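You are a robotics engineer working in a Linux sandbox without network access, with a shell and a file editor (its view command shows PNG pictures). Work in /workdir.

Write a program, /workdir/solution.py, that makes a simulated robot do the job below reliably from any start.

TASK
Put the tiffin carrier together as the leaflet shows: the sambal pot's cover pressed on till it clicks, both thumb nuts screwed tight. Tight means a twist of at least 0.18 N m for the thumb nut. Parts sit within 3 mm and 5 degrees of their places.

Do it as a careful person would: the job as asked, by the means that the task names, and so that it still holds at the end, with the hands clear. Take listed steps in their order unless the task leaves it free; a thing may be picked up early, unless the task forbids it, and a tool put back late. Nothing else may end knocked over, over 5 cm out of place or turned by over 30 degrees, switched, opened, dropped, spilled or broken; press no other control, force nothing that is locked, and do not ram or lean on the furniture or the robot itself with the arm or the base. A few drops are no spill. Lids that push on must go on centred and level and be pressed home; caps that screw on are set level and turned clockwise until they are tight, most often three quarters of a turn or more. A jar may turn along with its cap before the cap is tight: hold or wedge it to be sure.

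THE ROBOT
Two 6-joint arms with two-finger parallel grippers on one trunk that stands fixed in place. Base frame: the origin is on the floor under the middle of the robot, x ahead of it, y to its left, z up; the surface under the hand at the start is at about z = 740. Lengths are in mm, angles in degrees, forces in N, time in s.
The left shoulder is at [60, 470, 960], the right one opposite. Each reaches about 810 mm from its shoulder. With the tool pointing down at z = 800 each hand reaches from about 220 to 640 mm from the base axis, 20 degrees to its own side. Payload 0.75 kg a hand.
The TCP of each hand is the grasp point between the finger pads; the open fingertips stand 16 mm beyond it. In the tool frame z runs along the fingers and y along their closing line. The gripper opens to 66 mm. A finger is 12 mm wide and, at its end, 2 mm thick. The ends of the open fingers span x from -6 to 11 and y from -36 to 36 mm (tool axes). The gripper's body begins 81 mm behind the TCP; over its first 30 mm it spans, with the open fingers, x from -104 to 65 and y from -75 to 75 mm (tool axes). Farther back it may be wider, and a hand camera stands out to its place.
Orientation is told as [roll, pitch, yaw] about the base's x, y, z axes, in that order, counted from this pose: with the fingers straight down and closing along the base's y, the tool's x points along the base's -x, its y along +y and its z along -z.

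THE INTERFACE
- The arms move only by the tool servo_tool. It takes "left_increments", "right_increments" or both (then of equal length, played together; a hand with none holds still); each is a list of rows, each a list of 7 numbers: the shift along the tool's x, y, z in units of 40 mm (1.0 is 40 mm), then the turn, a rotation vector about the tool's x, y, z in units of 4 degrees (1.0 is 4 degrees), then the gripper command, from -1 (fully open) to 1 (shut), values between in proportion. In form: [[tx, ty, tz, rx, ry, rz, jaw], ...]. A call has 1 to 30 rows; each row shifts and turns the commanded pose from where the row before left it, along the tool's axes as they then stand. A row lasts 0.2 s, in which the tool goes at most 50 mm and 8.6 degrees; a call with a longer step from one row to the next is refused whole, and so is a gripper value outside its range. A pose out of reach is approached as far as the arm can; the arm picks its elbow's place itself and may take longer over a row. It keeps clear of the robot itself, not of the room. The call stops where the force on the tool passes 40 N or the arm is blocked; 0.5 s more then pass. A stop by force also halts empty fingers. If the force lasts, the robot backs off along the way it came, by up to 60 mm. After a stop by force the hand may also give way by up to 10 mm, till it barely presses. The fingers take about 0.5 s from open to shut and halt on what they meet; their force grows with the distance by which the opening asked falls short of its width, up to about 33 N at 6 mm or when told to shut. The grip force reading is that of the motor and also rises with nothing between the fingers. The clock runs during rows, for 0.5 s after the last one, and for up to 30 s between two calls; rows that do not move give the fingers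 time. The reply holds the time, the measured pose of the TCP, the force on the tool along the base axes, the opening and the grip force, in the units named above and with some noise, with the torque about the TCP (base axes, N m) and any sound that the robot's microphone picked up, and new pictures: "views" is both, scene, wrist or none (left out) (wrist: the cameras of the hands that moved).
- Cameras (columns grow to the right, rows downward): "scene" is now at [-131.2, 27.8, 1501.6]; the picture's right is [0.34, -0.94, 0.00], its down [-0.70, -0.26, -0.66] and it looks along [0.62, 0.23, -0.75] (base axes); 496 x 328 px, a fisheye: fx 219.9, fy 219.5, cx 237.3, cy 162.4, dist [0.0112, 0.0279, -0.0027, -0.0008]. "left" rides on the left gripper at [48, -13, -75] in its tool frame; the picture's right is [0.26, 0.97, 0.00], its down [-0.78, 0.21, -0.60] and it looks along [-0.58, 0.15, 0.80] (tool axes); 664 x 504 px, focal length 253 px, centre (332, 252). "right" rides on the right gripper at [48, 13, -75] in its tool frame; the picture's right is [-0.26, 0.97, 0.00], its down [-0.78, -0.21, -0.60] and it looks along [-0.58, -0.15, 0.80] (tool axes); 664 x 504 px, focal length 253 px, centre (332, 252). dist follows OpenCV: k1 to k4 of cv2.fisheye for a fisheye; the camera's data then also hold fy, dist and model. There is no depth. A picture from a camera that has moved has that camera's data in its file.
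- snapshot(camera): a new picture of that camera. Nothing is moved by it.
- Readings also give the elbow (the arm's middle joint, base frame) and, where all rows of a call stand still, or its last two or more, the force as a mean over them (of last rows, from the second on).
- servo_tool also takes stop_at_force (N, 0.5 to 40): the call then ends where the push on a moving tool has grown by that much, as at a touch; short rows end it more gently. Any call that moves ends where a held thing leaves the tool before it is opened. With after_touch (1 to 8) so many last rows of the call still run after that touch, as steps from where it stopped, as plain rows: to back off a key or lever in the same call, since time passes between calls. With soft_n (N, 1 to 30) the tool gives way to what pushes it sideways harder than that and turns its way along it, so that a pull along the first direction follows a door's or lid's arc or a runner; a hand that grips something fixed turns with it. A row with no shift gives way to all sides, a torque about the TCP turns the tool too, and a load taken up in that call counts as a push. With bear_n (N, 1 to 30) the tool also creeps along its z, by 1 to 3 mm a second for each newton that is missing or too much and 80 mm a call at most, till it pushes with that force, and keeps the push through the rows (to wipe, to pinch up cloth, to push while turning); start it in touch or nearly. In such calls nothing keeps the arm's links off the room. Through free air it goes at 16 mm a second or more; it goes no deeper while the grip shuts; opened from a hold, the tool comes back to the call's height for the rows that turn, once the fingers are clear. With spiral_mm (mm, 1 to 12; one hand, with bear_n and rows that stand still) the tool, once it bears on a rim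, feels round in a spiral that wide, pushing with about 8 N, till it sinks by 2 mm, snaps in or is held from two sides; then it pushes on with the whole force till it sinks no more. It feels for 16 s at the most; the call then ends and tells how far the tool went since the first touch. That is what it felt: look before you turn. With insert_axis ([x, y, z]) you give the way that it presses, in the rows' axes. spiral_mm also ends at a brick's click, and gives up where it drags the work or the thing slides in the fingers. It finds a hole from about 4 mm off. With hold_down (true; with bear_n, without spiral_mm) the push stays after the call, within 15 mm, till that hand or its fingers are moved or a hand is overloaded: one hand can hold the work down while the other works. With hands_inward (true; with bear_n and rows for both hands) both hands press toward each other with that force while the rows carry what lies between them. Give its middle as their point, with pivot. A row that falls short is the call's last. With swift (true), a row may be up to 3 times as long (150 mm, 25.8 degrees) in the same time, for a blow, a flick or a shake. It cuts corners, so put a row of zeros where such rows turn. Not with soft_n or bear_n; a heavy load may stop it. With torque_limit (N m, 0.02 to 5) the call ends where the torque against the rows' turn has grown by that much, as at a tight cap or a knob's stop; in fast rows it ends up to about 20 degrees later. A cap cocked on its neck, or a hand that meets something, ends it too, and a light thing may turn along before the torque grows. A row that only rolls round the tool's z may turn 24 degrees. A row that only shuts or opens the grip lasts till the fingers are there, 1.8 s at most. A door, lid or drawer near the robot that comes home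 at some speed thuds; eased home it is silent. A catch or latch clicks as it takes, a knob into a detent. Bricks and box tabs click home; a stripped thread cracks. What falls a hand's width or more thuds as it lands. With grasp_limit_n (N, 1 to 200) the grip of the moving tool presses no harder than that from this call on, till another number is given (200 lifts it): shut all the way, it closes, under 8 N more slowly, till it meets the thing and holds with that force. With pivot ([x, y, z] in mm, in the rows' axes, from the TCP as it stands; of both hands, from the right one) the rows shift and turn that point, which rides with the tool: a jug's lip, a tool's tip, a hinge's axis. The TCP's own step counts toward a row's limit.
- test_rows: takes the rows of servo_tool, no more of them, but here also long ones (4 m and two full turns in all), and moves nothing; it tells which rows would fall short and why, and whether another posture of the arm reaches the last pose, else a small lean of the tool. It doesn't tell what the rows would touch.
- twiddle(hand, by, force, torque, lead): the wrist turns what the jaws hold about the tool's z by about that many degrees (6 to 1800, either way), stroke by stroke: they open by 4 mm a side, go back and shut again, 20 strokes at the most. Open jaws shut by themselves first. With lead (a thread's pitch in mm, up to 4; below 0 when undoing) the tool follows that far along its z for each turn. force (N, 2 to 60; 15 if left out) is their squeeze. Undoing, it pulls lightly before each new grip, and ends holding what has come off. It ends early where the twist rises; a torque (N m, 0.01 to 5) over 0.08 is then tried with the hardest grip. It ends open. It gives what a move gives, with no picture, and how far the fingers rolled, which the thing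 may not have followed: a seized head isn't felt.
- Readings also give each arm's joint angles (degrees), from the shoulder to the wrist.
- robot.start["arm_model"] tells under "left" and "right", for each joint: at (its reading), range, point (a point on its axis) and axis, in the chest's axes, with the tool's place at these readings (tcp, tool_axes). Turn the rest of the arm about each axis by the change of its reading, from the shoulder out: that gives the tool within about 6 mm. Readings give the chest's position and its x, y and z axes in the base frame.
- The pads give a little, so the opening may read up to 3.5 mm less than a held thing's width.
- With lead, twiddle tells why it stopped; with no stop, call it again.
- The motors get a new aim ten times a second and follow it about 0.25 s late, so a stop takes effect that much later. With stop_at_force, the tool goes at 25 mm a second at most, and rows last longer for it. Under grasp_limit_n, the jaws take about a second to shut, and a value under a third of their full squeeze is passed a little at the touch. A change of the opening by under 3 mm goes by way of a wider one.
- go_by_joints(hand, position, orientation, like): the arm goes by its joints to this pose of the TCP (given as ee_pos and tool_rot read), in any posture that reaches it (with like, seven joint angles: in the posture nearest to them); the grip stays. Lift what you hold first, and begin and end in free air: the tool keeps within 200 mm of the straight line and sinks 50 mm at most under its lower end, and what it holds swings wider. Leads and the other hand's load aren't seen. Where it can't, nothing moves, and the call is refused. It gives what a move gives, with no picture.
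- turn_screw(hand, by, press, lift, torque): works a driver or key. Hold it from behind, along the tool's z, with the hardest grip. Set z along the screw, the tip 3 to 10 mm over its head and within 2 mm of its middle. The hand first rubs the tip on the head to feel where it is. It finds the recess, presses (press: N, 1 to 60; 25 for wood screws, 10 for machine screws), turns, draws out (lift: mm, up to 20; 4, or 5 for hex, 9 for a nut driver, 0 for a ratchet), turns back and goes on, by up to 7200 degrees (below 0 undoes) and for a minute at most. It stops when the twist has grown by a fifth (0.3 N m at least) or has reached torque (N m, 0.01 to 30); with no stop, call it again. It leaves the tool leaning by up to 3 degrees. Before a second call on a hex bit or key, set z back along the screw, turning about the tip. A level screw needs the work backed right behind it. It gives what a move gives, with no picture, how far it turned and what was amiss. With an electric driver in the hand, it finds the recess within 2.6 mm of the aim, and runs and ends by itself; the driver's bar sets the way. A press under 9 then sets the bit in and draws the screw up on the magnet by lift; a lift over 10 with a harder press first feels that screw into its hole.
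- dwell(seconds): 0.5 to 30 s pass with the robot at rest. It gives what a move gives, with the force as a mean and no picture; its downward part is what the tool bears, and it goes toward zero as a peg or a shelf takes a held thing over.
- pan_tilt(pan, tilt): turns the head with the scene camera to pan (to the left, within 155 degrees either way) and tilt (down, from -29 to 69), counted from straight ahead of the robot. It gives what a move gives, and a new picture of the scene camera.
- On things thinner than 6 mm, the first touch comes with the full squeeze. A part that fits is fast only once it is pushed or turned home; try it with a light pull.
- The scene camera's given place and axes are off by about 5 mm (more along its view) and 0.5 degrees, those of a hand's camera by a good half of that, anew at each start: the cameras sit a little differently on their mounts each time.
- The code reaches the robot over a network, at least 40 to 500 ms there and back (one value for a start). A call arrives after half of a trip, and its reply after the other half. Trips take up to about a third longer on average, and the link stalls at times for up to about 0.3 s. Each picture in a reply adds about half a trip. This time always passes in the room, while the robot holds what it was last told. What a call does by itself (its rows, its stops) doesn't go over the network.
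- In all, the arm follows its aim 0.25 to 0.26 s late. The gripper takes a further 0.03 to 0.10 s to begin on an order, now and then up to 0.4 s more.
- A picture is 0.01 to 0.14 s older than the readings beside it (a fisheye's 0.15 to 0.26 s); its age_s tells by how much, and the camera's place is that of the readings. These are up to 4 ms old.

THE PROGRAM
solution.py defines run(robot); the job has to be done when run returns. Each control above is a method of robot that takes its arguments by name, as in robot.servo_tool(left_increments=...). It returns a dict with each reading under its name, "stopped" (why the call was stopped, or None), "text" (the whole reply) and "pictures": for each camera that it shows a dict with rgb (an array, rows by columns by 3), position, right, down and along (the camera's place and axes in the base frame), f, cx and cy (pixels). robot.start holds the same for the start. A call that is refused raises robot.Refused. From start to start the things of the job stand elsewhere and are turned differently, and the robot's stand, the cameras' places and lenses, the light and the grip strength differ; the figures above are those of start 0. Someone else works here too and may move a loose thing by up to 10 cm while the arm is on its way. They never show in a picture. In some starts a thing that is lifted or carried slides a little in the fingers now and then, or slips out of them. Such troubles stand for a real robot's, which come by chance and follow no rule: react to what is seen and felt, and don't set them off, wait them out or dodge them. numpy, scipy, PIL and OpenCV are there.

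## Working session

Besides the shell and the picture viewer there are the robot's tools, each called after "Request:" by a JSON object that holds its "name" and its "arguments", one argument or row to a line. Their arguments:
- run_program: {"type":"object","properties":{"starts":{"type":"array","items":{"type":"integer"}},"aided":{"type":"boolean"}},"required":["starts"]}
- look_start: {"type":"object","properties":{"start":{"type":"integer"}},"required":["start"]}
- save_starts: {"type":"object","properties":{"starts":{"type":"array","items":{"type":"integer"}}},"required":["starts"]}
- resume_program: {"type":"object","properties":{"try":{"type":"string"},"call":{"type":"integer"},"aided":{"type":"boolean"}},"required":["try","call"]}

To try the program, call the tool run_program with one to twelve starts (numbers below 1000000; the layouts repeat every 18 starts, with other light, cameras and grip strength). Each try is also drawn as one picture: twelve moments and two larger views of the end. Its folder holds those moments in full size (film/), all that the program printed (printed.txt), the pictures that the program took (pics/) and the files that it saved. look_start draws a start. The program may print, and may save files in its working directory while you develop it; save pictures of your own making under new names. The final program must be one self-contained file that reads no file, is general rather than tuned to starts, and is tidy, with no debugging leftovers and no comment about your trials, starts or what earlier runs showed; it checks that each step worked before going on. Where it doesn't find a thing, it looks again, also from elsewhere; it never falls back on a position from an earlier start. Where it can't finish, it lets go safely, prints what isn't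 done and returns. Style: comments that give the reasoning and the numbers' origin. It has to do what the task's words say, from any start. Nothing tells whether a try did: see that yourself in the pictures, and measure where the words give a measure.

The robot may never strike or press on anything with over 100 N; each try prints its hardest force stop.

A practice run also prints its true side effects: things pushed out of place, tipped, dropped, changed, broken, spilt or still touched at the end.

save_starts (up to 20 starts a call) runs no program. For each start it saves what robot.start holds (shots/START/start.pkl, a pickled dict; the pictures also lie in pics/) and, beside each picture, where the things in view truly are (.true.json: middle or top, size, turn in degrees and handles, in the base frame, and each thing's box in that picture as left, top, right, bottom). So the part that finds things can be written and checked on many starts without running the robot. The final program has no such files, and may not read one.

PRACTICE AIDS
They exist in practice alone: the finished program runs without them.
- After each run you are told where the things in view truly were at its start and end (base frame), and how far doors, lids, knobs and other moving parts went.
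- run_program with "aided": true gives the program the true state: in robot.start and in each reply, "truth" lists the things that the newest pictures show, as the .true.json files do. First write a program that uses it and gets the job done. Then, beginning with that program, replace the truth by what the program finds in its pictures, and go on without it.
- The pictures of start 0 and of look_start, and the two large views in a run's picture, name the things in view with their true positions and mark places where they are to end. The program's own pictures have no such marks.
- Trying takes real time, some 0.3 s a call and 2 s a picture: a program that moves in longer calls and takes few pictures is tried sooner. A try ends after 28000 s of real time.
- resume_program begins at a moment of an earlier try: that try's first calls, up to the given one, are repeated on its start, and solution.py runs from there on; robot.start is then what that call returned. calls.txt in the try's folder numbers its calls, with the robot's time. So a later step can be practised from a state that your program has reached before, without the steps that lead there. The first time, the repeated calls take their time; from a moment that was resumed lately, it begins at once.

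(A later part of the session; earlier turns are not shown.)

```bash
cd /workdir; for s in 2 9 4; do echo "== $s"; grep -E "^(DONE|PRINT|TEXT|SHOVE|draw|   drawn|reach_in)" runs/025_start$s/log.txt | awk '/SHOVE to/{f=1} f{print}' | cut -c1-210 ; done; echo; grep -E "^TEXT|^PRINT" runs/025_start8/log.txt | head -3 | cut -c1-400; grep -A12 "^TROUBLE finding" runs/025_start8/log.txt | cut -c1-150; grep -B22 "^TEXT 169" runs/025_start0/log.txt | grep -v "^   look" | cut -c1-200 | tail -6; grep -B3 -A8 "TROUBLE drop" runs/025_start3/log.txt | cut -c1-200
```

```text
== 2
SHOVE to [418.63 -25.63 740.  ] -10.000000000000002
reach_in right mark 34.7 tilt 55 [394.59 -44.63 858.62] [  32.   29.   12.   74.   50. -117.] 45
draw back right 5.7 [-1.14 -0.79 -0.2  -0.    0.   -0.  ] true [330.0, -11.0, 824.0] yaw -23.0 tilt 0 | est [330.5 -12.5 824.1] yaw 156.9 tilt 0.1
   drawn [ 2.   -1.83  0.54  0.   -0.   -0.  ] [-8.3, -3.1, 1.9]  true [416.0, -27.0, 770.0] yaw -6.0 tilt 0 | est [331.4 -12.1 768.9] yaw 156.5 tilt 0.2
SHOVED [('tiffin frame', [416.0, -27.0, 824.0], -6.0, 0), ('green tiffin tier', [416.0, -27.0, 770.0], -6.0, 0), ('yellow tiffin tier', [555.0, 368.0, 769.0], 167.0, 0), ('pink tiffin tier', [464.0, -207.0, 769
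PRINT Trouble with fitting the tier divider: made on purpose
reach_in right mark 35.0 tilt 55 [486.12 -44.81 852.05] [ 26.  43. -15.  64.  61.  74.] 45
draw back right 5.7 [ 0.09 -1.07 -0.37 -0.   -0.    0.  ] true [415.0, -27.0, 824.0] yaw -6.0 tilt 0 | est [415.9 -28.5 824.2] yaw 174.4 tilt 0.1
   drawn [-5.33  1.67 -0.9  -0.    0.    0.01] [2.9, 0.8, -0.2]  true [332.0, -18.0, 770.0] yaw -19.0 tilt 0 | est [416.4 -27.6 769. ] yaw 173.9 tilt 0.3
DONE fitting the tier divider 709.7
== 9
SHOVE to [402.77 -61.06 740.  ] 14.999999999999998
reach_in left mark 28.4 tilt 42 [386.08  38.32 905.56] [-70.  28.  -7.  46.  64. -94.] 3
draw back left 5.5 [-0.36 -0.23  0.59  0.    0.   -0.  ] true [330.0, -4.0, 824.0] yaw -146.0 tilt 0 | est [332.4  -0.7 824.2] yaw -145.4 tilt 0.1
   drawn [ 1.15 -0.09  0.07 -0.01 -0.01  0.  ] [-6.9, 10.9, -0.5]  true [403.0, -17.0, 862.0] yaw 155.0 tilt 0 | est [332.7  -0.2 861.6] yaw -145.7 tilt 0.6
SHOVED [('tiffin frame', [402.0, -17.0, 824.0], 155.0, 0), ('green tiffin tier', [402.0, -17.0, 770.0], -26.0, 0), ('yellow tiffin tier', [402.0, -18.0, 816.0], -25.0, 0), ('pink tiffin tier', [403.0, -17.0, 86
PRINT Trouble with fitting the sambal pot: made on purpose
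reach_in right mark 30.1 tilt 15 [469.46 -42.41 905.72] [ 52.  47. -51. -13.  87.  61.] 15
draw back right 5.5 [-0.29 -0.2   0.2  -0.   -0.   -0.  ] true [403.0, -17.0, 825.0] yaw 156.0 tilt 0 | est [405.3 -13.3 824. ] yaw 155.3 tilt 0.0
   drawn [-1.2   0.8   0.41  0.    0.    0.  ] [1.8, -3.3, 1.5]  true [319.0, 25.0, 862.0] yaw -170.0 tilt 0 | est [405.7 -13.5 861. ] yaw 155.0 tilt 0.2
reach_in left mark 35.4 tilt 0 [255.94  15.58 904.96] [-67.  29. -21.   0.  82. -62.] 54
draw back left 5.5 [ 1.12 -1.14  2.02 -0.   -0.01 -0.  ] true [318.0, 25.0, 824.0] yaw -171.0 tilt 0 | est [319.8  28.6 824. ] yaw -169.4 tilt 0.0
   drawn [ 2.42  0.38  0.24 -0.   -0.    0.01] [-6.0, 14.3, -0.5]  true [324.0, -1.0, 862.0] yaw -145.0 tilt 0 | est [320.3  28.6 861. ] yaw -169.7 tilt 0.1
DONE fitting the sambal pot 1272.0
== 4
SHOVE to [384.64 -75.11 740.  ] -15.000000000000002
reach_in right mark 28.8 tilt 0 [274.07  16.99 917.66] [ 66.  38. -39.  -0.  91.  78.] 14
draw back right 5.1 [ 0.66  1.22 -0.38  0.    0.   -0.  ] true [331.0, -12.0, 824.0] yaw -24.0 tilt 0 | est [331.9 -13.1 823.9] yaw -26.6 tilt 0.0
   drawn [ 4.82 -1.32  0.24  0.   -0.   -0.01] [-4.8, -3.8, -5.2]  true [380.0, -64.0, 894.0] yaw -5.0 tilt 0 | est [331.  -13.  893.1] yaw -27.2 tilt 0.4
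SHOVED [('tiffin frame', [380.0, -63.0, 824.0], -5.0, 0), ('green tiffin tier', [381.0, -63.0, 770.0], -5.0, 0), ('yellow tiffin tier', [381.0, -63.0, 816.0], 175.0, 0), ('pink tiffin tier', [381.0, -64.0, 862.
PRINT Trouble with starting the first nut: made on purpose
reach_in right mark 29.6 tilt 0 [315.74 -56.32 917.87] [ 58.  27. -20.   0.  83.  50.] 14
draw back right 5.1 [-0.36  0.24  0.2   0.    0.   -0.  ] true [380.0, -63.0, 825.0] yaw -5.0 tilt 0 | est [380.3 -64.4 824. ] yaw -6.3 tilt 0.1
   drawn [-9.96  6.28  0.16  0.    0.01  0.02] [-2.1, -12.2, 0.7]  true [319.0, -43.0, 894.0] yaw -53.0 tilt 0 | est [379.6 -64.8 893.5] yaw -6.9 tilt 0.2
reach_in right mark 18.4 tilt 55 [ 364.16 -107.42  851.72] [25. 29. 13. 64. 66. 54.] 2
draw back right 5.5 [-0.84  0.57  0.54  0.   -0.    0.01] true [319.0, -43.0, 824.0] yaw -53.0 tilt 0 | est [318.4 -43.8 823.9] yaw -52.4 tilt 0.1
   drawn [-5.27  5.44 -0.01  0.    0.    0.01] [-6.8, -6.0, -1.1]  true [335.0, -16.0, 894.0] yaw -25.0 tilt 0 | est [317.7 -43.5 893.2] yaw -52.8 tilt 0.2
DONE starting the first nut 1325.3

TEXT 64 ["right hand out of reach, approached as far as the arm can: row 16 (row 16: the arm would meet the robot's body; short by 6.0 mm and 3.0 degrees)"]
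PRINT Trouble with finding the things: the right arm was stopped: it fell short
PRINT Trouble with fitting the tier divider: made on purpose
TROUBLE finding the things 175.7 Traceback (most recent call last):
  File "solution.py", line 253, in follow
    self.play(commands, rest=1)
    ~~~~~~~~~^^^^^^^^^^^^^^^^^^
  File "solution.py", line 2576, in _p
    _play(self,*a,**k); r=self.reply; T=self.tcp_at(self.reading); F=np.array(r[self.side+'_wrist_force']); M=np.array(r[self.side+'_ft_torque'])+np.c
    ~~~~~^^^^^^^^^^^^^
  File "solution.py", line 218, in play
    self.send([(step, self.opening) for step in steps + [np.zeros(6)] * rest])
    ~~~~~~~~~^^^^^^^^^^^^^^^^^^^^^^^^^^^^^^^^^^^^^^^^^^^^^^^^^^^^^^^^^^^^^^^^^
  File "solution.py", line 208, in send
    raise Trouble(f"the {self.side} arm was stopped: {reply['stopped'] or 'it fell short'}")
<run_path>.Trouble: the right arm was stopped: it fell short
  rack | est [423.4 196.6 755.3] yaw 1.5 tilt 0.0
fetch tiffin handle right [ 16.   -17.25   8.98] 1.4
   view right blur 3.84 -> 1.61 stays
  measured blur 0.97 true [615.0, -311.0, 756.0] yaw 35.0 tilt 95 | est [ 608.5 -317.9  760. ] yaw -146.1 tilt 3.2
pick tiffin handle right miss [-0.38  0.02  0.05 -0.21  0.12  0.23] [ 21.  50. -23. -12.  58.  -7.]
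TEXT 169 ['stopped in row 3 (right hand): the held thing left the tool; the commanded pose is now the measured one']
   view left blur 2.89 -> 1.86 moves
   look 71 left sambal pot match 0.21 share 1.00 [ 0.67  0.66 -0.03 -0.12  0.17  0.01] sd 3.0
   look 71 left sambal pot match 0.23 share 1.00 [ 1.48 11.36 -0.55 -0.18  0.5   1.44] sd 3.0
TROUBLE drop Traceback (most recent call last):
  File "solution.py", line 2602, in drop
    arm,grasp=way; pick(room,arm,thing,grasp); rest=room.floor_at(thing.pose[:3,3]); room.park(arm.other)
                   ~~~~^^^^^^^^^^^^^^^^^^^^^^
  File "solution.py", line 1698, in pick
    room.measure(thing, [], FOOT * thing.kind.radius, 3, [arm.other])
    ~~~~~~~~~~~~^^^^^^^^^^^^^^^^^^^^^^^^^^^^^^^^^^^^^^^^^^^^^^^^^^^^^
  File "solution.py", line 1290, in measure
    raise Trouble(f"the {thing.name if thing not in seen else pair[-1].name} is not to be seen where it should be")
```

```bash
cd /workdir; ls; wc -l src/*; cat dev/final.py; cat dev/build.py; ls runs 2>/dev/null | tail -5
```

```text
__pycache__
dev
pics
runs
shots
solution.py
src
start0
tl.py
   128 src/10_space.py
   197 src/20_arm.py
   340 src/30_things.py
   300 src/40_vision.py
   325 src/50_room.py
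   277 src/60_finding.py
   409 src/70_handling.py
   390 src/80_job.py
   121 src/90_run.py
  2487 total
"""final.py [out] : the program without the development hooks, with some lint"""
import ast,sys,re; sys.path.insert(0,'/workdir/dev'); import build
def final():
    s=build.source(); tree=ast.parse(s); drop=set()
    for n in ast.walk(tree):
        if isinstance(n,ast.Expr) and isinstance(n.value,ast.Call) and getattr(n.value.func,'id','') in('log','keep','record'): drop|=set(range(n.lineno,n.end_lineno+1))
    return ''.join(l for k,l in enumerate(s.splitlines(True),1) if k not in drop)
def lint(s):
    import builtins
    tree=ast.parse(s); top=set(dir(builtins))
    for n in ast.walk(tree):
        if isinstance(n,(ast.FunctionDef,ast.ClassDef)): top.add(n.name)
        if isinstance(n,ast.Name) and isinstance(n.ctx,ast.Store): top.add(n.id)
        if isinstance(n,ast.arg): top.add(n.arg)
        if isinstance(n,ast.alias): top.add((n.asname or n.name).split('.')[0])
        if isinstance(n,ast.ExceptHandler) and n.name: top.add(n.name)
    loads={n.id for n in ast.walk(tree) if isinstance(n,ast.Name) and isinstance(n.ctx,ast.Load)}
    attrs={n.attr for n in ast.walk(tree) if isinstance(n,ast.Attribute) and isinstance(n.ctx,ast.Load)}
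    print('undefined',loads-top)
    for f in ast.walk(tree):
        if isinstance(f,ast.FunctionDef):
            st={n.id for n in ast.walk(f) if isinstance(n,ast.Name) and isinstance(n.ctx,ast.Store)}|{a.arg for a in f.args.args}
            ld={n.id for n in ast.walk(f) if isinstance(n,ast.Name) and isinstance(n.ctx,ast.Load)}
            u=st-ld-{'_','self'}
            if u: print('unused in',f.name,u)
        if isinstance(f,(ast.FunctionDef,ast.ClassDef)) and f.name not in loads|attrs and not f.name.startswith('__') and f.name!='run': print('never used',f.name)
    for n in tree.body:
        if isinstance(n,ast.Assign):
            for m in ast.walk(n):
                if isinstance(m,ast.Name) and isinstance(m.ctx,ast.Store) and m.id.isupper() and m.id not in loads: print('never used',m.id)
        if isinstance(n,(ast.Import,ast.ImportFrom)):
            for a in n.names:
                if (a.asname or a.name) not in loads: print('unused import',a.name)
    print('attrs set only',{n.attr for n in ast.walk(tree) if isinstance(n,ast.Attribute) and isinstance(n.ctx,ast.Store)}-attrs)
    L=s.split('\n'); print(len(L),'lines; over 120:',sum(len(l)>120 for l in L),'over 130:',[k for k,l in enumerate(L,1) if len(l)>130])
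if __name__=='__main__':
    s=final(); lint(s); open(sys.argv[1] if sys.argv[1:] else '/tmp/final.py','w').write(s)
import glob,sys
def source(upto='99'): return ''.join(open(f).read() for f in sorted(glob.glob('/workdir/src/*.py')) if f.split('/')[-1][:2]<=upto)
if __name__=='__main__':
    s=source()
    for f in sys.argv[1:]: s+='\n'+open(f).read()
    open('/workdir/solution.py','w').write(s)
025_start4
025_start5
025_start7
025_start8
025_start9
```

```bash
cd /workdir; cat src/10_space.py src/20_arm.py
```

```text
import contextlib
import functools
import itertools
import re

import cv2
import numpy as np
from scipy.linalg import block_diag, cho_factor, cho_solve
from scipy.spatial import cKDTree
from scipy.spatial.distance import cdist
from scipy.spatial.transform import Rotation

# ----------------------------------------------------------------------------
# Poses: 4 x 4 matrices, mm.  A twist is a shift (mm) and a rotation vector (rad).
# ----------------------------------------------------------------------------


class Trouble(Exception):
    """A step did not work out; the text says what was seen or felt."""


def pose(turn=np.eye(3), place=(0, 0, 0)):
    T = np.eye(4)
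    T[:3, :3], T[:3, 3] = turn, place
    return T


def shift(x=0, y=0, z=0):
    return pose(place=(x, y, z))


def about(axis, degrees):
    """A turn about axis 0, 1 or 2 (x, y or z)."""
    c, s = np.cos(np.radians(degrees)), np.sin(np.radians(degrees))
    i, j = (axis + 1) % 3, (axis + 2) % 3
    T = np.eye(4)
    T[i, i], T[i, j], T[j, i], T[j, j] = c, -s, s, c
    return T


def inverse(T):
    return pose(T[:3, :3].T, -T[:3, :3].T @ T[:3, 3])


def apply(T, points):
    return np.asarray(points, float) @ T[:3, :3].T + T[:3, 3]


def from_twist(twist):
    return pose(cv2.Rodrigues(np.array(twist[3:], float))[0], twist[:3])


def to_twist(T):
    return np.r_[T[:3, 3], Rotation.from_matrix(T[:3, :3]).as_rotvec()]


def adjoint(T):
    """Carries a small twist from T's own axes to those that T is given in."""
    R, (x, y, z) = T[:3, :3], T[:3, 3]
    A = np.zeros((6, 6))
    A[:3, :3] = A[3:, 3:] = R
    A[:3, 3:] = np.array([[0, -z, y], [z, 0, -x], [-y, x, 0]]) @ R
    return A


def spread(mm, degrees):
    """The standard deviations of a twist; each part is one number or three."""
    return np.r_[np.ones(3) * mm, np.ones(3) * np.radians(degrees)]


def heading(T):
    return np.degrees(np.arctan2(T[1, 0] - T[0, 1], T[0, 0] + T[1, 1]))


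def tilt(T):
    """The angle between T's z and the vertical, up or down."""
    return np.degrees(np.arccos(min(abs(T[2, 2]), 1)))


def level(T):
    return shift(*T[:3, 3]) @ about(2, heading(T))


def unit(v):
    return v / (np.linalg.norm(v, axis=-1, keepdims=True) + 1e-12)


# ----------------------------------------------------------------------------
# The arms' kinematics.  Link lengths and ranges are those of robot.start's
# arm model; joints turn about z, y, y, x, y, x of the link before them.
# ----------------------------------------------------------------------------

AXES = (2, 1, 1, 0, 1, 0)
UPPER_ARM, FOREARM, HAND = np.array([59.55, 0, 300]), 300.0, 199.74
LINKS = [shift(), shift(*UPPER_ARM), shift(FOREARM), shift(), shift(), shift(HAND) @ about(1, 90)]
# The wrist stays bent one way, off its singular straight posture.  The elbow stays 14 degrees
# short of straight, so that corrections have room, and open enough to keep the hand off the shoulder.
JOINT_RANGE = np.array([[-130, 130], [-70, 68], [-65, 62], [-110, 110], [12, 120], [-170, 170]])
DOWN = about(1, 180)  # the tool at roll, pitch, yaw = 0


def joint_frames(shoulder, q):
    """The frame of each joint, and last that of the TCP."""
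    frames, T = [], shift(*shoulder)
    for axis, angle, link in zip(AXES, q, LINKS):
        frames.append(T @ about(axis, angle))
        T = frames[-1] @ link
    return frames + [T]


def joints_for(shoulder, T):
    """The joint angles that give the TCP this pose, elbow up, or that come nearest to it."""
    x, y, z = T[:3, 3] - HAND * T[:3, 2] - shoulder
    upper, crook = np.linalg.norm(UPPER_ARM), np.arctan2(UPPER_ARM[0], UPPER_ARM[2])
    far = min(max(np.linalg.norm([x, y, z]), 50), upper + FOREARM - 1)
    rise = np.arctan2(z, np.hypot(x, y)) + np.arccos((upper ** 2 + far ** 2 - FOREARM ** 2) / (2 * upper * far))
    elbow = np.arccos((upper ** 2 + FOREARM ** 2 - far ** 2) / (2 * upper * FOREARM))
    q = np.degrees([np.arctan2(y, x), np.pi / 2 - rise - crook, np.pi / 2 + crook - elbow])
    M = (about(2, q[0]) @ about(1, q[1] + q[2])).T[:3, :3] @ T[:3, :3] @ about(1, -90)[:3, :3]
    wrist = np.arctan2(M[1, 0], -M[2, 0]), np.arccos(np.clip(M[0, 0], -1, 1)), np.arctan2(M[0, 1], M[0, 2])
    return np.r_[q, np.degrees(wrist)]


def jacobian(shoulder, q):
    """The twist, in base axes about the base's origin, for a degree of each joint."""
    frames = np.array(joint_frames(shoulder, q)[:6])
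    axes = frames[range(6), :3, AXES]
    return np.radians(np.c_[np.cross(frames[:, :3, 3], axes), axes].T)


# ----------------------------------------------------------------------------
# Moving an arm
# ----------------------------------------------------------------------------

OPEN = 66.0
# A moving joint trails its command by this many degrees (its friction over its
# stiffness), and gravity pulls the shoulder and elbow down by the second set.
# Both were measured by driving each joint to and fro.
DEAD_BAND = np.array([0.23, 0.7, 0.38, 0.12, 0.1, 0.36])
SAG = np.array([0, -0.9, -0.55, 0, 0, 0])
STIFFNESS = np.radians([43, 265, 227, 10.4, 37, 10.4])   # N m for a degree, from the force readings against the lag


class Arm:
    """One arm.  All poses and joint angles are true ones: readings plus `offset`."""

    def __init__(self, robot, side):
        self.robot, self.side = robot, side
        self.sign = 1 if side == "left" else -1
        self.shoulder = np.array([60.0, 470.0 * self.sign, 960.0])
        self.offset = np.zeros(6)      # true minus read joint angles, found by Adjustment
        self.sag = SAG.copy()          # command minus reading in the middle of the dead band
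        self.opening = OPEN            # as commanded
        self.held = self.grasp = self.grip = None   # the thing in the hand, how it is held, its pose in tool axes
        self.other, self.heard = None, []
        self.take_reading(robot.start)
        self.command = self.reading.copy()
        picture = robot.start["pictures"][side]
        self.focal, self.size = picture["f"], np.array(np.shape(picture["rgb"])[1::-1])
        self.middle = np.array([picture["cx"], picture["cy"]]) - 0.5  # as a pixel's index
        self.told_mount = inverse(self.tcp_at(self.reading)) @ camera_pose(picture)
        self.mount = self.told_mount.copy()

    def take_reading(self, reply):
        turn = Rotation.from_euler("xyz", reply[self.side + "_tool_rot"], degrees=True).as_matrix()
        self.reading = joints_for(self.shoulder, pose(turn, reply[self.side + "_ee_pos"]) @ DOWN)
        self.width = reply[self.side + "_grip_width"]
        self.reply = reply

    @property
    def q(self):
        return self.reading + self.offset

    @property
    def tcp(self):
        return self.tcp_at(self.q)

    def tcp_at(self, q):
        return joint_frames(self.shoulder, q)[-1]

    def reach(self, T, spare=0):
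        """The joint angles for this pose if they lie `spare` degrees within range."""
        q = joints_for(self.shoulder, T)
        if np.all(np.abs(q - self.offset - JOINT_RANGE.mean(1)) < np.ptp(JOINT_RANGE, axis=1) / 2 - spare):
            return q
        return None

    def anchor(self):
        """Rows are steps from the robot's own aim.  Only this call tells where that aim is."""
        self.command = self.reading + self.sag
        T = self.tcp_at(self.command)
        angles = Rotation.from_matrix((T @ DOWN)[:3, :3]).as_euler("xyz", degrees=True)
        self.take_reading(self.robot.go_by_joints(hand=self.side, position=T[:3, 3].tolist(), orientation=angles.tolist(),
                                                  like=list(self.reply[self.side + "_joint angles"])))

    def send(self, rows, **options):
        """Plays rows, each a twist and the fingers' opening.  After a Trouble the arms have to be anchored anew."""
        rows = [[*map(float, twist / spread(40, 4)), 1 - 2 * opening / OPEN] for twist, opening in rows]
        for first in range(0, len(rows), 30):
            reply = self.robot.servo_tool(**{self.side + "_increments": rows[first:first + 30]}, **options)
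            self.take_reading(reply)
            self.other.take_reading(reply)
            self.heard += re.findall("heard: (.*)", reply["text"])
            for arm in (self, self.other):
                if arm.held and (arm.width < arm.grasp.width / 3 or f"{arm.side} hand): the held thing left" in reply["text"]):
                    raise Trouble(f"the {arm.let_go().name} has slipped out of the {arm.side} hand")
            if reply["stopped"] or "out of reach" in reply["text"]:
                raise Trouble(f"the {self.side} arm was stopped: {reply['stopped'] or 'it fell short'}")

    def play(self, commands, rest=0):
        """Sends joint commands as rows of a length that is allowed, and `rest` rows that stand still."""
        steps = []
        for a, b in zip([self.command, *commands], commands):
            twist = to_twist(inverse(self.tcp_at(a)) @ self.tcp_at(b))
            count = int(max(np.linalg.norm(twist[:3]) / 45, np.degrees(np.linalg.norm(twist[3:])) / 8)) + 1
            poses = [self.tcp_at(c) for c in np.linspace(a, b, count + 1)]
            steps += [to_twist(inverse(u) @ v) for u, v in zip(poses, poses[1:])]
        self.send([(step, self.opening) for step in steps + [np.zeros(6)] * rest])
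        if len(commands):
            self.command = commands[-1]

    def wind(self, *moves):
        """Each move sets the fingers' opening and then sends the last joint to an angle; a
        greater one is clockwise.  The arm follows a row late, so the fingers wait for a row
        that stands still."""
        rows = []
        for self.opening, angle in moves:
            degrees = angle - self.command[5]
            count = int(abs(degrees) / 23) + 1
            rows += [(spread(0, (0, 0, turn)), self.opening) for turn in [0, *[degrees / count] * count, 0]]
            self.command = np.r_[self.command[:5], angle]
        self.send(rows)

    @property
    def twist(self):
        """The N m with which the last joint turns clockwise, its own friction included."""
        return -self.tcp_at(self.reading)[:3, 2] @ self.reply[self.side + "_ft_torque"]

    def follow(self, way, pace=30, touching=False):
        """Goes through these joint angles, at most `pace` mm and a fifth as many degrees a row.

        A joint that is to turn is led by its dead band, so that it starts at once and
        ends on the spot; one that is to stay is put in the band's middle, where the
        noise of its aim does not stir it.  In free air the lag that is left shows the sag."""
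        commands = []
        for a, b in zip([self.q, *way], way):
            sense = np.sign(b - a) * (np.abs(b - a) > 0.02)
            probes = [self.tcp_at(a + (b - a) * t) for t in np.linspace(0, 1, 7)]
            size = np.max([np.linalg.norm(to_twist(inverse(u) @ v).reshape(2, 3), axis=1)
                           for u, v in zip(probes, probes[1:])], axis=0) * 6
            count = int(max(size[0], 5 * np.degrees(size[1])) / pace) + 1
            commands += [a + (b - a) * (k + 1) / count - self.offset + self.sag + DEAD_BAND * sense for k in range(count)]
        self.play(commands, rest=1)
        if not touching:
            lag = self.command - self.reading - self.sag - DEAD_BAND * sense
            self.sag = self.sag + 0.5 * np.abs(sense) * np.clip(lag, -1, 1)

    def go(self, way):
        """Goes through these joint angles and stops at each, so that no corner is cut."""
        for q in way:
            if np.abs(q - self.q).max() > 0.3:
                self.follow([q])

    def miss(self, goal, point=(0, 0, 0)):
        """How far a point of the tool is from its place at the goal, and the turn left."""
        now = self.tcp
        return np.r_[apply(goal, point) - apply(now, point), to_twist(goal @ inverse(now))[3:]]

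    def line(self, start, goal, step=15):
        """Joint angles along the straight way between two poses."""
        twist = to_twist(inverse(start) @ goal)
        count = int(np.linalg.norm(twist[:3]) / step) + 1
        return np.array([joints_for(self.shoulder, start @ from_twist(twist * (k + 1) / count)) for k in range(count)])

    def steer(self, goal, point=(0, 0, 0), pace=15, touching=False):
        """One straight move to the goal.

        The three big joints stick and cannot be turned by a hair.  Where that would
        be needed they stay, and the wrist, which follows better, brings `point`
        (tool axes) to its place sideways and sets the heading."""
        way = self.line(self.tcp, goal)
        turn = way[-1] - self.q
        change = np.where((np.abs(turn) < [0.1, 0.2, 0.25, 0, 0, 0]), -turn, 0)
        J = (adjoint(shift(*-apply(goal, point))) @ jacobian(self.shoulder, way[-1]))[[0, 1, 5]] * [[1], [1], [100]]
        change[3:] = -np.linalg.solve(J[:, 3:].T @ J[:, 3:] + 0.02 * np.eye(3), J[:, 3:].T @ J @ change)
        self.follow(list(way + change * (np.arange(len(way))[:, None] + 1) / len(way)), pace, touching)

    def settle(self, goal, point=(0, 0, 0), within=0.5, height=2.0, touching=False):
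        """Steers till the point is `within` so many mm sideways and `height` in height.
        A move scatters by about 0.8 mm sideways and 2.5 mm in height, so this takes a few.
        A hand that has landed on something is 8 mm short or more; a smaller lag is sag."""
        for turn in range(10):
            miss = self.miss(goal, point)
            if max(np.hypot(*miss[:2]), 60 * abs(miss[5]), 25 * np.hypot(*miss[3:5])) < within and abs(miss[2]) < height:
                return
            self.steer(goal, point, touching=touching and (turn > 4 or np.linalg.norm(miss[:3]) > 6.5))

    def drop_of(self, mm, point):
        """The turn of the shoulder alone that lowers a point of the tool by so many mm."""
        reach = np.hypot(*(apply(self.tcp, point) - self.shoulder)[:2])
        return np.array([0, np.degrees(mm / reach), 0, 0, 0, 0])

    def push(self, newtons, point):
        """Presses straight down with a point of the tool that is in touch.  Each joint is
        sent ahead by what it yields under that load, so nothing is pushed sideways."""
        levers = np.degrees(adjoint(shift(*-apply(self.tcp, point))) @ jacobian(self.shoulder, self.q))[2] / 1000
        lead = -newtons * levers / STIFFNESS
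        lead += np.clip(lead, -DEAD_BAND, DEAD_BAND)
        self.play(list(np.linspace(self.command, self.reading + self.sag + lead, 5)[1:]), rest=2)

    def let_go(self):
        """Notes that the held thing is no longer in the hand, and returns it."""
        thing = self.held
        thing.stay = Stay(thing.pose, spread(1.5, 1.5))
        self.held = thing.holder = None
        return thing

    def set_opening(self, opening):
        self.opening = float(np.clip(opening, 0, OPEN))
        self.play([], rest=3)


def camera_pose(picture):
    u, _, v = np.linalg.svd(np.transpose([picture["right"], picture["down"], picture["along"]]))
    return pose(u @ v, picture["position"])
```

```bash
cd /workdir; cat src/30_things.py
```

```text
# ----------------------------------------------------------------------------
# The things.  Each has its own axes: the origin in the middle of its foot, z up,
# x along its lugs or its length.  The sizes were measured in pictures taken
# from several sides with calibrated cameras.
#
# An outline is a list of edges; an edge is rows of: a point, the direction along
# the edge, the direction outward, and its shade (+1: lighter outside, -1: darker
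# outside, 0: either).  Outlines depend on `eye`, the camera's place in those axes.
# ----------------------------------------------------------------------------

TABLE, TRAY_FLOOR = 740.0, 744.0
ROD_X, ROD_TOP = 69.0, 168.8
ROUND = 15   # degrees between the grasps that are tried on a round thing


def circle(radius, z, count, shade=0, x=0, arc=(0, 360)):
    angle = np.radians(arc[0] + (arc[1] - arc[0]) * (np.arange(count) + 0.5) / count)
    c, s, zero = np.cos(angle), np.sin(angle), np.zeros(count)
    return np.array([x + radius * c, radius * s, zero + z, -s, c, zero, c, s, zero, zero + shade]).T


def facing(edge, eye):
    return np.sum((eye - edge[:, :3]) * edge[:, 6:9], axis=1) > 0


def near_half(edge, eye):
    return edge[facing(edge, eye)]


def band(radius, z_near, z_far, count, eye, shade=0):
    """The outline of a short upright band: at one height in front, at another behind."""
    edge = circle(radius, z_far, count, shade)
    edge[facing(edge, eye), 2] = z_near
    return edge


def stroke(a, b, count, outward=(0, 0, 1), shade=0):
    a, b = np.array(a, float), np.array(b, float)
    points = a + (b - a) * (np.arange(count)[:, None] + 0.5) / count
    return np.c_[points, np.tile([*unit(b - a), *outward, shade], (count, 1))]


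def flanks(a, b, radius, count, eye, shade=0):
    """The two lines that bound a cylinder from a to b, as seen from the eye."""
    a, b = np.array(a, float), np.array(b, float)
    along = unit(b - a)
    toward = eye - a - along * ((eye - a) @ along)
    lean = min(radius / np.linalg.norm(toward), 0.99)
    across = np.sqrt(1 - lean ** 2) * np.cross(along, unit(toward))
    return np.vstack([stroke(a + radius * out, b + radius * out, count, out, shade)
                      for out in (lean * unit(toward) + across, lean * unit(toward) - across)])


def both_ends(edges):
    """These edges and their twins, half a turn about z."""
    return [np.vstack([edge, edge * [-1, -1, 1, -1, -1, 1, -1, -1, 1, 1]]) for edge in edges]


def both_sides(edge):
    return np.vstack([edge, edge * [1, -1, 1, 1, -1, 1, 1, -1, 1, 1]])


def lug_eyes(z):
    return both_ends([circle(9.55, z, 16, 0, ROD_X, (-125, 125)), circle(3.97, z, 12, 0, ROD_X),
                      both_sides(stroke((56, 6.9, z), (61, 6.9, z), 2))])


def tier_outline(eye):
    """The dark blue band round the rim, the foot and flanks of the wall, the two eyes."""
    return [band(52.3, 51, 48.7, 60, eye, -1), band(55, 48.8, 51, 60, eye), near_half(circle(54.5, 5.8, 40), eye),
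            flanks((0, 0, 10), (0, 0, 42), 54.5, 6, eye), *lug_eyes(47.4)]


def lid_outline(eye):
    return [circle(55.1, 9.1, 70, -1), near_half(circle(10.05, 9.4, 20, 1), eye),
            flanks((0, 0, 10), (0, 0, 23), 10.05, 4, eye, 1), *lug_eyes(10.5)]


def frame_outline(eye):
    lug = [both_sides(stroke((56, 10.6, 3.4), (79, 10.6, 3.4), 6, (0, 1, 0))),
           stroke((79.9, -9, 3.4), (79.9, 9, 3.4), 6, (1, 0, 0))]
    # The rods mirror what is round them; their threaded ends show better.
    rods = [edge for x in (ROD_X, -ROD_X) for edge in (
        flanks((x, 0, 8), (x, 0, 152), 2.87, 20, eye), flanks((x, 0, 155), (x, 0, 167), 2.95, 8, eye),
        circle(2, 168.8, 10, 0, x), near_half(circle(2.95, 154.5, 8, 0, x), eye))]
    return [circle(51.85, 9.3, 50), circle(55, 9.3, 50), *both_ends(lug), *rods]


def handle_outline(eye):
    end = [circle(9.55, 5, 20, 0, ROD_X, (-125, 125)), circle(3.47, 5, 12, 1, ROD_X),
           both_sides(stroke((38, 7.9, 2.1), (60, 7.9, 2.1), 5, (0, 1, 0))),
           stroke((33.2, -7, 49.5), (33.2, 7, 49.5), 4, (1, 0, 0)), stroke((30.3, -7, 49.5), (30.3, 7, 49.5), 4, (-1, 0, 0)),
           both_sides(stroke((33.2, 7.7, 8), (33.2, 7.7, 46), 5, (0, 1, 0)))]
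    return [flanks((-26, 0, 42), (26, 0, 42), 8.8, 14, eye), *both_ends(end)]


def half_line(mm, eye):
    """Half the width that a light line seems to have; from afar, blur makes it some 2.5 pixels wide."""
    return np.clip(np.linalg.norm(eye) / 200, mm / 2, 2)


def handle_side_outline(eye):
    """From the side, the grip shows and the edge of the strap."""
    y, half = 7.9 * np.sign(eye[1]), half_line(2.5, eye)
    strap = [edge for end, way in itertools.product((1, -1), repeat=2) for edge in (
        stroke((end * 31.75 + way * half, y, 6), (end * 31.75 + way * half, y, 32), 6, (way, 0, 0), -1),
        stroke((end * 37, y, 1 + way * half), (end * 60, y, 1 + way * half), 5, (0, 0, way), -1))]
    return [flanks((-26, 0, 42), (26, 0, 42), 8.8, 14, eye), *strap]


def pot_outline(eye):
    half = half_line(1.86, eye)
    return [circle(21.17 - half, 30, 36, 1), circle(21.17 + half, 30, 36, -1), near_half(circle(21.9, 1.3, 24), eye),
            flanks((0, 0, 4), (0, 0, 26), 21.9, 4, eye)]


def cover_outline(eye):
    return [circle(25.1, 10.6, 48), near_half(circle(25, 0, 48), eye), flanks((0, 0, 1), (0, 0, 10), 25, 2, eye)]


def nut_outline(eye):
    return [circle(12.6, 15.8, 32), circle(3.07, 15.8, 12, 1), near_half(circle(12.55, 3.8, 24), eye),
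            flanks((0, 0, 5), (0, 0, 14), 12.55, 4, eye)]


def divider_outline(eye):
    """The plate's outline; its thickness shows on the side that is turned away."""
    front = 1.55 * np.sign(eye[1])
    ends = [stroke((x, y, 4), (x, y, 33), 8, (x / 50.15, 0, 0)) for x in (50.15, -50.15)
            for y in [-front if eye[0] / x > 1 else front]]
    return [stroke((-47, -front, 37), (47, -front, 37), 20, (0, -front, 0)),
            stroke((-47, front, 37), (47, front, 37), 20, (0, front, 0)),
            stroke((-47, front, 0.4), (47, front, 0.4), 16, (0, 0, -1)), *ends]


def tray_outline(eye):
    """The near edges show at the foot, the far ones at the rim, which is 11 or 14 mm high."""
    edges = np.vstack(both_ends([stroke((150, -135, 12.5), (150, 135, 12.5), 20, (1, 0, 0), 1),
                                 stroke((-125, 160, 12.5), (125, 160, 12.5), 20, (0, 1, 0), 1)]))
    edges[facing(edges, eye), 2] = 0
    return [edges]


def leaflet_outline(eye):
    """The printed face, which leans back from its lower edge, the y axis."""
    return [stroke((0, -205, 0), (0, 205, 0), 40, (-1, 0, 0), -1),
            both_sides(stroke((2, 210, 5), (60, 210, 165), 14, (0, 1, 0), -1))]


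def twice(*boxes):
    return [*boxes, *[(-x1, -x0, -y1, -y0, z0, z1) for x0, x1, y0, y1, z0, z1 in boxes]]


class Kind:
    """A shape.  Its body is rings (x, inner and outer radius, z from, z to), upright
    on the x axis, and boxes (x, y and z, each from and to).  It looks the same after a turn
    by `period` degrees.  `plain` is the share of its outline that shows as edges at best."""

    def __init__(self, outline, rings=(), boxes=(), period=180, plain=1.0):
        self.outline, self.period, self.plain = outline, period, plain
        self.upright, self.rest = self, np.eye(4)   # see Fallen
        self.rings, self.boxes = np.reshape(rings, (-1, 5)), np.reshape(boxes, (-1, 6))
        # Points on the body for keeping the hands off it, closer together than a finger is wide.
        points = []
        for x, inner, outer, low, high in self.rings:
            for z in np.linspace(high, low, int((high - low) / 9) + 2):
                points.append(circle(outer, z, int(outer) + 3, x=x)[:, :3])
            points += [circle(r, high, int(r) + 1, x=x)[:, :3] for r in np.arange(inner, outer - 2, 12)]
        for box in self.boxes:
            points.append(list(itertools.product(*[np.linspace(a, b, int((b - a) / 8) + 2) for a, b in box.reshape(3, 2)])))
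        self.points = np.vstack(points)
        self.radius, self.height = np.hypot(*self.points[:, :2].T).max(), self.points[:, 2].max()

    def edges(self, eye):
        return np.vstack(self.outline(eye))

    def hides(self, points, eye, grow):
        """Which points the body, grown by so many mm, hides from the eye."""
        ray = eye - points + 1e-9
        low, high = self.boxes[:, None, ::2] - grow, self.boxes[:, None, 1::2] + grow
        a, b = (low - points) / ray, (high - points) / ray
        hidden = (np.minimum(a, b).max(2).clip(0) < np.maximum(a, b).min(2).clip(None, 1)).any(0)
        x, inner, outer, low, high = self.rings.T[:, :, None]
        a, b = (low - grow - points[:, 2]) / ray[:, 2], (high + grow - points[:, 2]) / ray[:, 2]
        enter, leave = np.minimum(a, b).clip(0), np.maximum(a, b).clip(None, 1)
        # Between those heights the ray's distance from the axis must pass through the ring's width.
        dx, dy = points[:, 0] - x, points[:, 1]
        closest = np.clip(-(dx * ray[:, 0] + dy * ray[:, 1]) / (ray[:, 0] ** 2 + ray[:, 1] ** 2), enter, leave)
        first, least, last = (np.hypot(dx + t * ray[:, 0], dy + t * ray[:, 1]) for t in (enter, closest, leave))
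        return hidden | ((enter < leave) & (least < outer + grow) & (np.maximum(first, last) > inner - grow)).any(0)


class Fallen:
    """The kind `upright` as it lies on its side, again with z up.  `rest` is its pose in
    these axes; the outline is given in the upright ones."""

    def __init__(self, upright, outline):
        self.upright, self.outline, self.period, self.plain = upright, outline, 360, 1.0
        self.rest = shift(0, upright.height / 2, upright.points[:, 1].max()) @ about(0, 90)
        self.points = apply(self.rest, upright.points)
        self.radius, self.height = np.hypot(*self.points[:, :2].T).max(), self.points[:, 2].max()

    def edges(self, eye):
        edges, turn = np.vstack(self.outline(apply(inverse(self.rest), eye))), self.rest[:3, :3]
        return np.c_[apply(self.rest, edges[:, :3]), edges[:, 3:6] @ turn.T, edges[:, 6:9] @ turn.T, edges[:, 9]]

    def hides(self, points, eye, grow):
        return self.upright.hides(apply(inverse(self.rest), points), apply(inverse(self.rest), eye), grow)


def lugs(low, high):
    return [(x, 4, 9.5, low, high) for x in (ROD_X, -ROD_X)], twice((55, 61, -6.9, 6.9, low, high))


def tier(rings=(), boxes=()):
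    eyes, necks = lugs(43.5, 47.4)
    return Kind(tier_outline, [(0, 52.3, 54.5, 4, 51), (0, 0, 51.5, 0, 4), *eyes, *rings], [*necks, *boxes])


FRAME = Kind(frame_outline, [(0, 51.85, 55, 0, 9.3), (0, 0, 52, 0, 3.6), (ROD_X, 0, 2.9, 3, 168), (-ROD_X, 0, 2.9, 3, 168)],
             twice((55, 79.9, -10.6, 10.6, 0, 3.4)))
SLOTTED_TIER = tier(boxes=twice((-5.3, 5.3, 43, 52, 4, 35)))
PLAIN_TIER = tier()
SEATED_TIER = tier(rings=[(0, 22.56, 26.2, 4, 12.1)])
LID = Kind(lid_outline, [(0, 0, 55, 0, 9.1), (0, 0, 10, 9, 25), *lugs(7, 10.5)[0]], lugs(7, 10.5)[1])
HANDLE = Kind(handle_outline, [(x, 3.5, 9.3, 0, 5) for x in (ROD_X, -ROD_X)],
              [(-30, 30, -6.2, 6.2, 35.8, 48.2), *twice((30.3, 33.2, -7.7, 7.7, 0, 49.5), (33, 60, -7.9, 7.9, 0, 2.1))])
# The pot mirrors what is round it, so one side of its rim often does not show.
POT = Kind(pot_outline, [(0, 20.2, 22, 1.3, 30), (0, 0, 20, 0, 2)], period=ROUND, plain=0.8)
COVER = Kind(cover_outline, [(0, 0, 25, 0, 10.6)], period=ROUND)
NUT = Kind(nut_outline, [(0, 3, 12.55, 3.8, 15.8), (0, 3, 6, 0, 4)], period=ROUND)
DIVIDER = Kind(divider_outline, boxes=[(-50.15, 50.15, -1.55, 1.55, 0.4, 37)])
# These two are narrow enough to topple.
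FALLEN = {HANDLE: Fallen(HANDLE, handle_side_outline), DIVIDER: Fallen(DIVIDER, divider_outline)}
RACK = Kind(None, boxes=[(-30, 30, -9, 9, 0, 11)])   # the divider stands in it at first
# A tray is its rim, and the two low pegs that it may have at the back.
TRAY = Kind(tray_outline, boxes=[*twice((145, 150, -160, 160, 0, 14), (-150, 150, 155, 160, 0, 14)),
                                 (104, 110, 6, 12, 4, 9), (104, 110, -132, -126, 4, 9)])
LEAFLET = Kind(leaflet_outline, boxes=[(z * 0.364, z * 0.364 + 1, -210, 210, z, z + 1) for z in range(1, 266, 12)])


def twins(kind, T):
    """The poses in which a thing looks just as it does at T."""
    return [T @ about(2, angle) for angle in range(0, 360, kind.period)]


def nearest_twin(kind, T, like):
    return min(twins(kind, T), key=lambda twin: np.abs(twin - like)[:3, :3].sum())


class Thing:
    def __init__(self, name, kind):
        self.name, self.kind = name, kind
        self.stay = None       # where it is now; None while it is not found
        self.hints = []        # poses at which to look for it first, should it be lost
        self.holder = None     # the arm that holds it
        self.seat = None       # its pose in the frame's axes, once it is fitted
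        self.is_snug = False   # for a nut: it has met the handle

    @property
    def pose(self):
        return self.holder.tcp @ self.holder.grip if self.holder else self.stay.pose


class Stay:
    """A spell in which a thing stands still: its pose, and what is known of it without
    pictures.  That is `guess`, in the axes of the stay `base` if it rides on another thing,
    and `doubt`, given as standard deviations or as a covariance in its own axes."""

    def __init__(self, guess, doubt, base=None):
        self.base = base
        self.expect(guess, doubt)
        self.pose = self.expected.copy()

    def expect(self, guess, doubt):
        self.guess, self.doubt = guess.copy(), doubt if doubt.ndim == 2 else np.diag(doubt ** 2)

    @property
    def expected(self):
        return self.base.pose @ self.guess if self.base else self.guess


# ----------------------------------------------------------------------------
# The hand's body, in tool axes: blocks that taper from one rectangle (z, x from,
# x to, y from, y to) to another.  The task gives its span; the finer shape is
# from pictures of one hand taken by the other.
# ----------------------------------------------------------------------------

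FINGER = [(16, -2, 10, 0, 2.5), (-35, -20, 24, 0, 24), (-48, -26, 33, 0, 27), (-76, -24, 30, 0, 27)]


class Body:
    """Convex blocks, each as its corners and its six outward planes."""

    def __init__(self, blocks):
        self.corners = np.array([[(x, y, z) for z, x0, x1, y0, y1 in block for x in (x0, x1) for y in (y0, y1)]
                                 for block in blocks], float)
        a, b, c = (self.corners[:, k] for k in ([0, 4, 0, 2, 0, 1], [1, 5, 1, 3, 2, 3], [2, 6, 4, 6, 4, 5]))
        normals = unit(np.cross(b - a, c - a))
        self.normals = normals * np.sign(np.sum(normals * (a - self.corners.mean(1, keepdims=True)), 2, keepdims=True))
        self.offsets = np.sum(self.normals * a, 2, keepdims=True)

    def points(self):
        """A grid of points through each block, 20 mm apart at most."""
        grids = []
        for corners in self.corners:
            x, y, z = (np.c_[np.linspace(1, 0, n), np.linspace(0, 1, n)] for n in (np.ptp(corners, axis=0) / 20).astype(int) + 2)
            grids.append(np.einsum("ai,bj,ck,ijkd->abcd", z, x, y, corners.reshape(2, 2, 2, 3)).reshape(-1, 3))
        return np.vstack(grids)

    def distance(self, points):
        """From each block to each point; a little too small off the corners."""
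        return (self.normals @ points.T - self.offsets).max(1)

    def hides(self, points, eye, grow):
        here = self.normals @ points.T - self.offsets - grow
        rate = self.normals @ (eye - points).T + 1e-9
        enter = np.where(rate < 0, -here / rate, 0).max(1).clip(0)
        leave = np.where(rate > 0, -here / rate, 1).min(1).clip(None, 1)
        return (enter < leave).any(0)


def block(x0, x1, y0, y1, z0, z1):
    return (z0, x0, x1, y0, y1), (z1, x0, x1, y0, y1)


def fingers(opening):
    return [[(z, x0, x1, side * (y0 + opening / 2), side * (y1 + opening / 2)) for z, x0, x1, y0, y1 in pair]
            for side in (1, -1) for pair in zip(FINGER, FINGER[1:])]


def hand_body(sign, opening):
    return Body(fingers(opening) + [
        block(-20, 26, -75, 75, -75, -103),                          # the fingers' rail
        block(-105, 34, -24, 24, -85, -140),                         # the motor and its bracket
        block(28, 64, -13 * sign - 12, -13 * sign + 12, -70, -95),   # the camera
        block(-42, 42, -42, 42, -130, -240)])                        # the wrist
```

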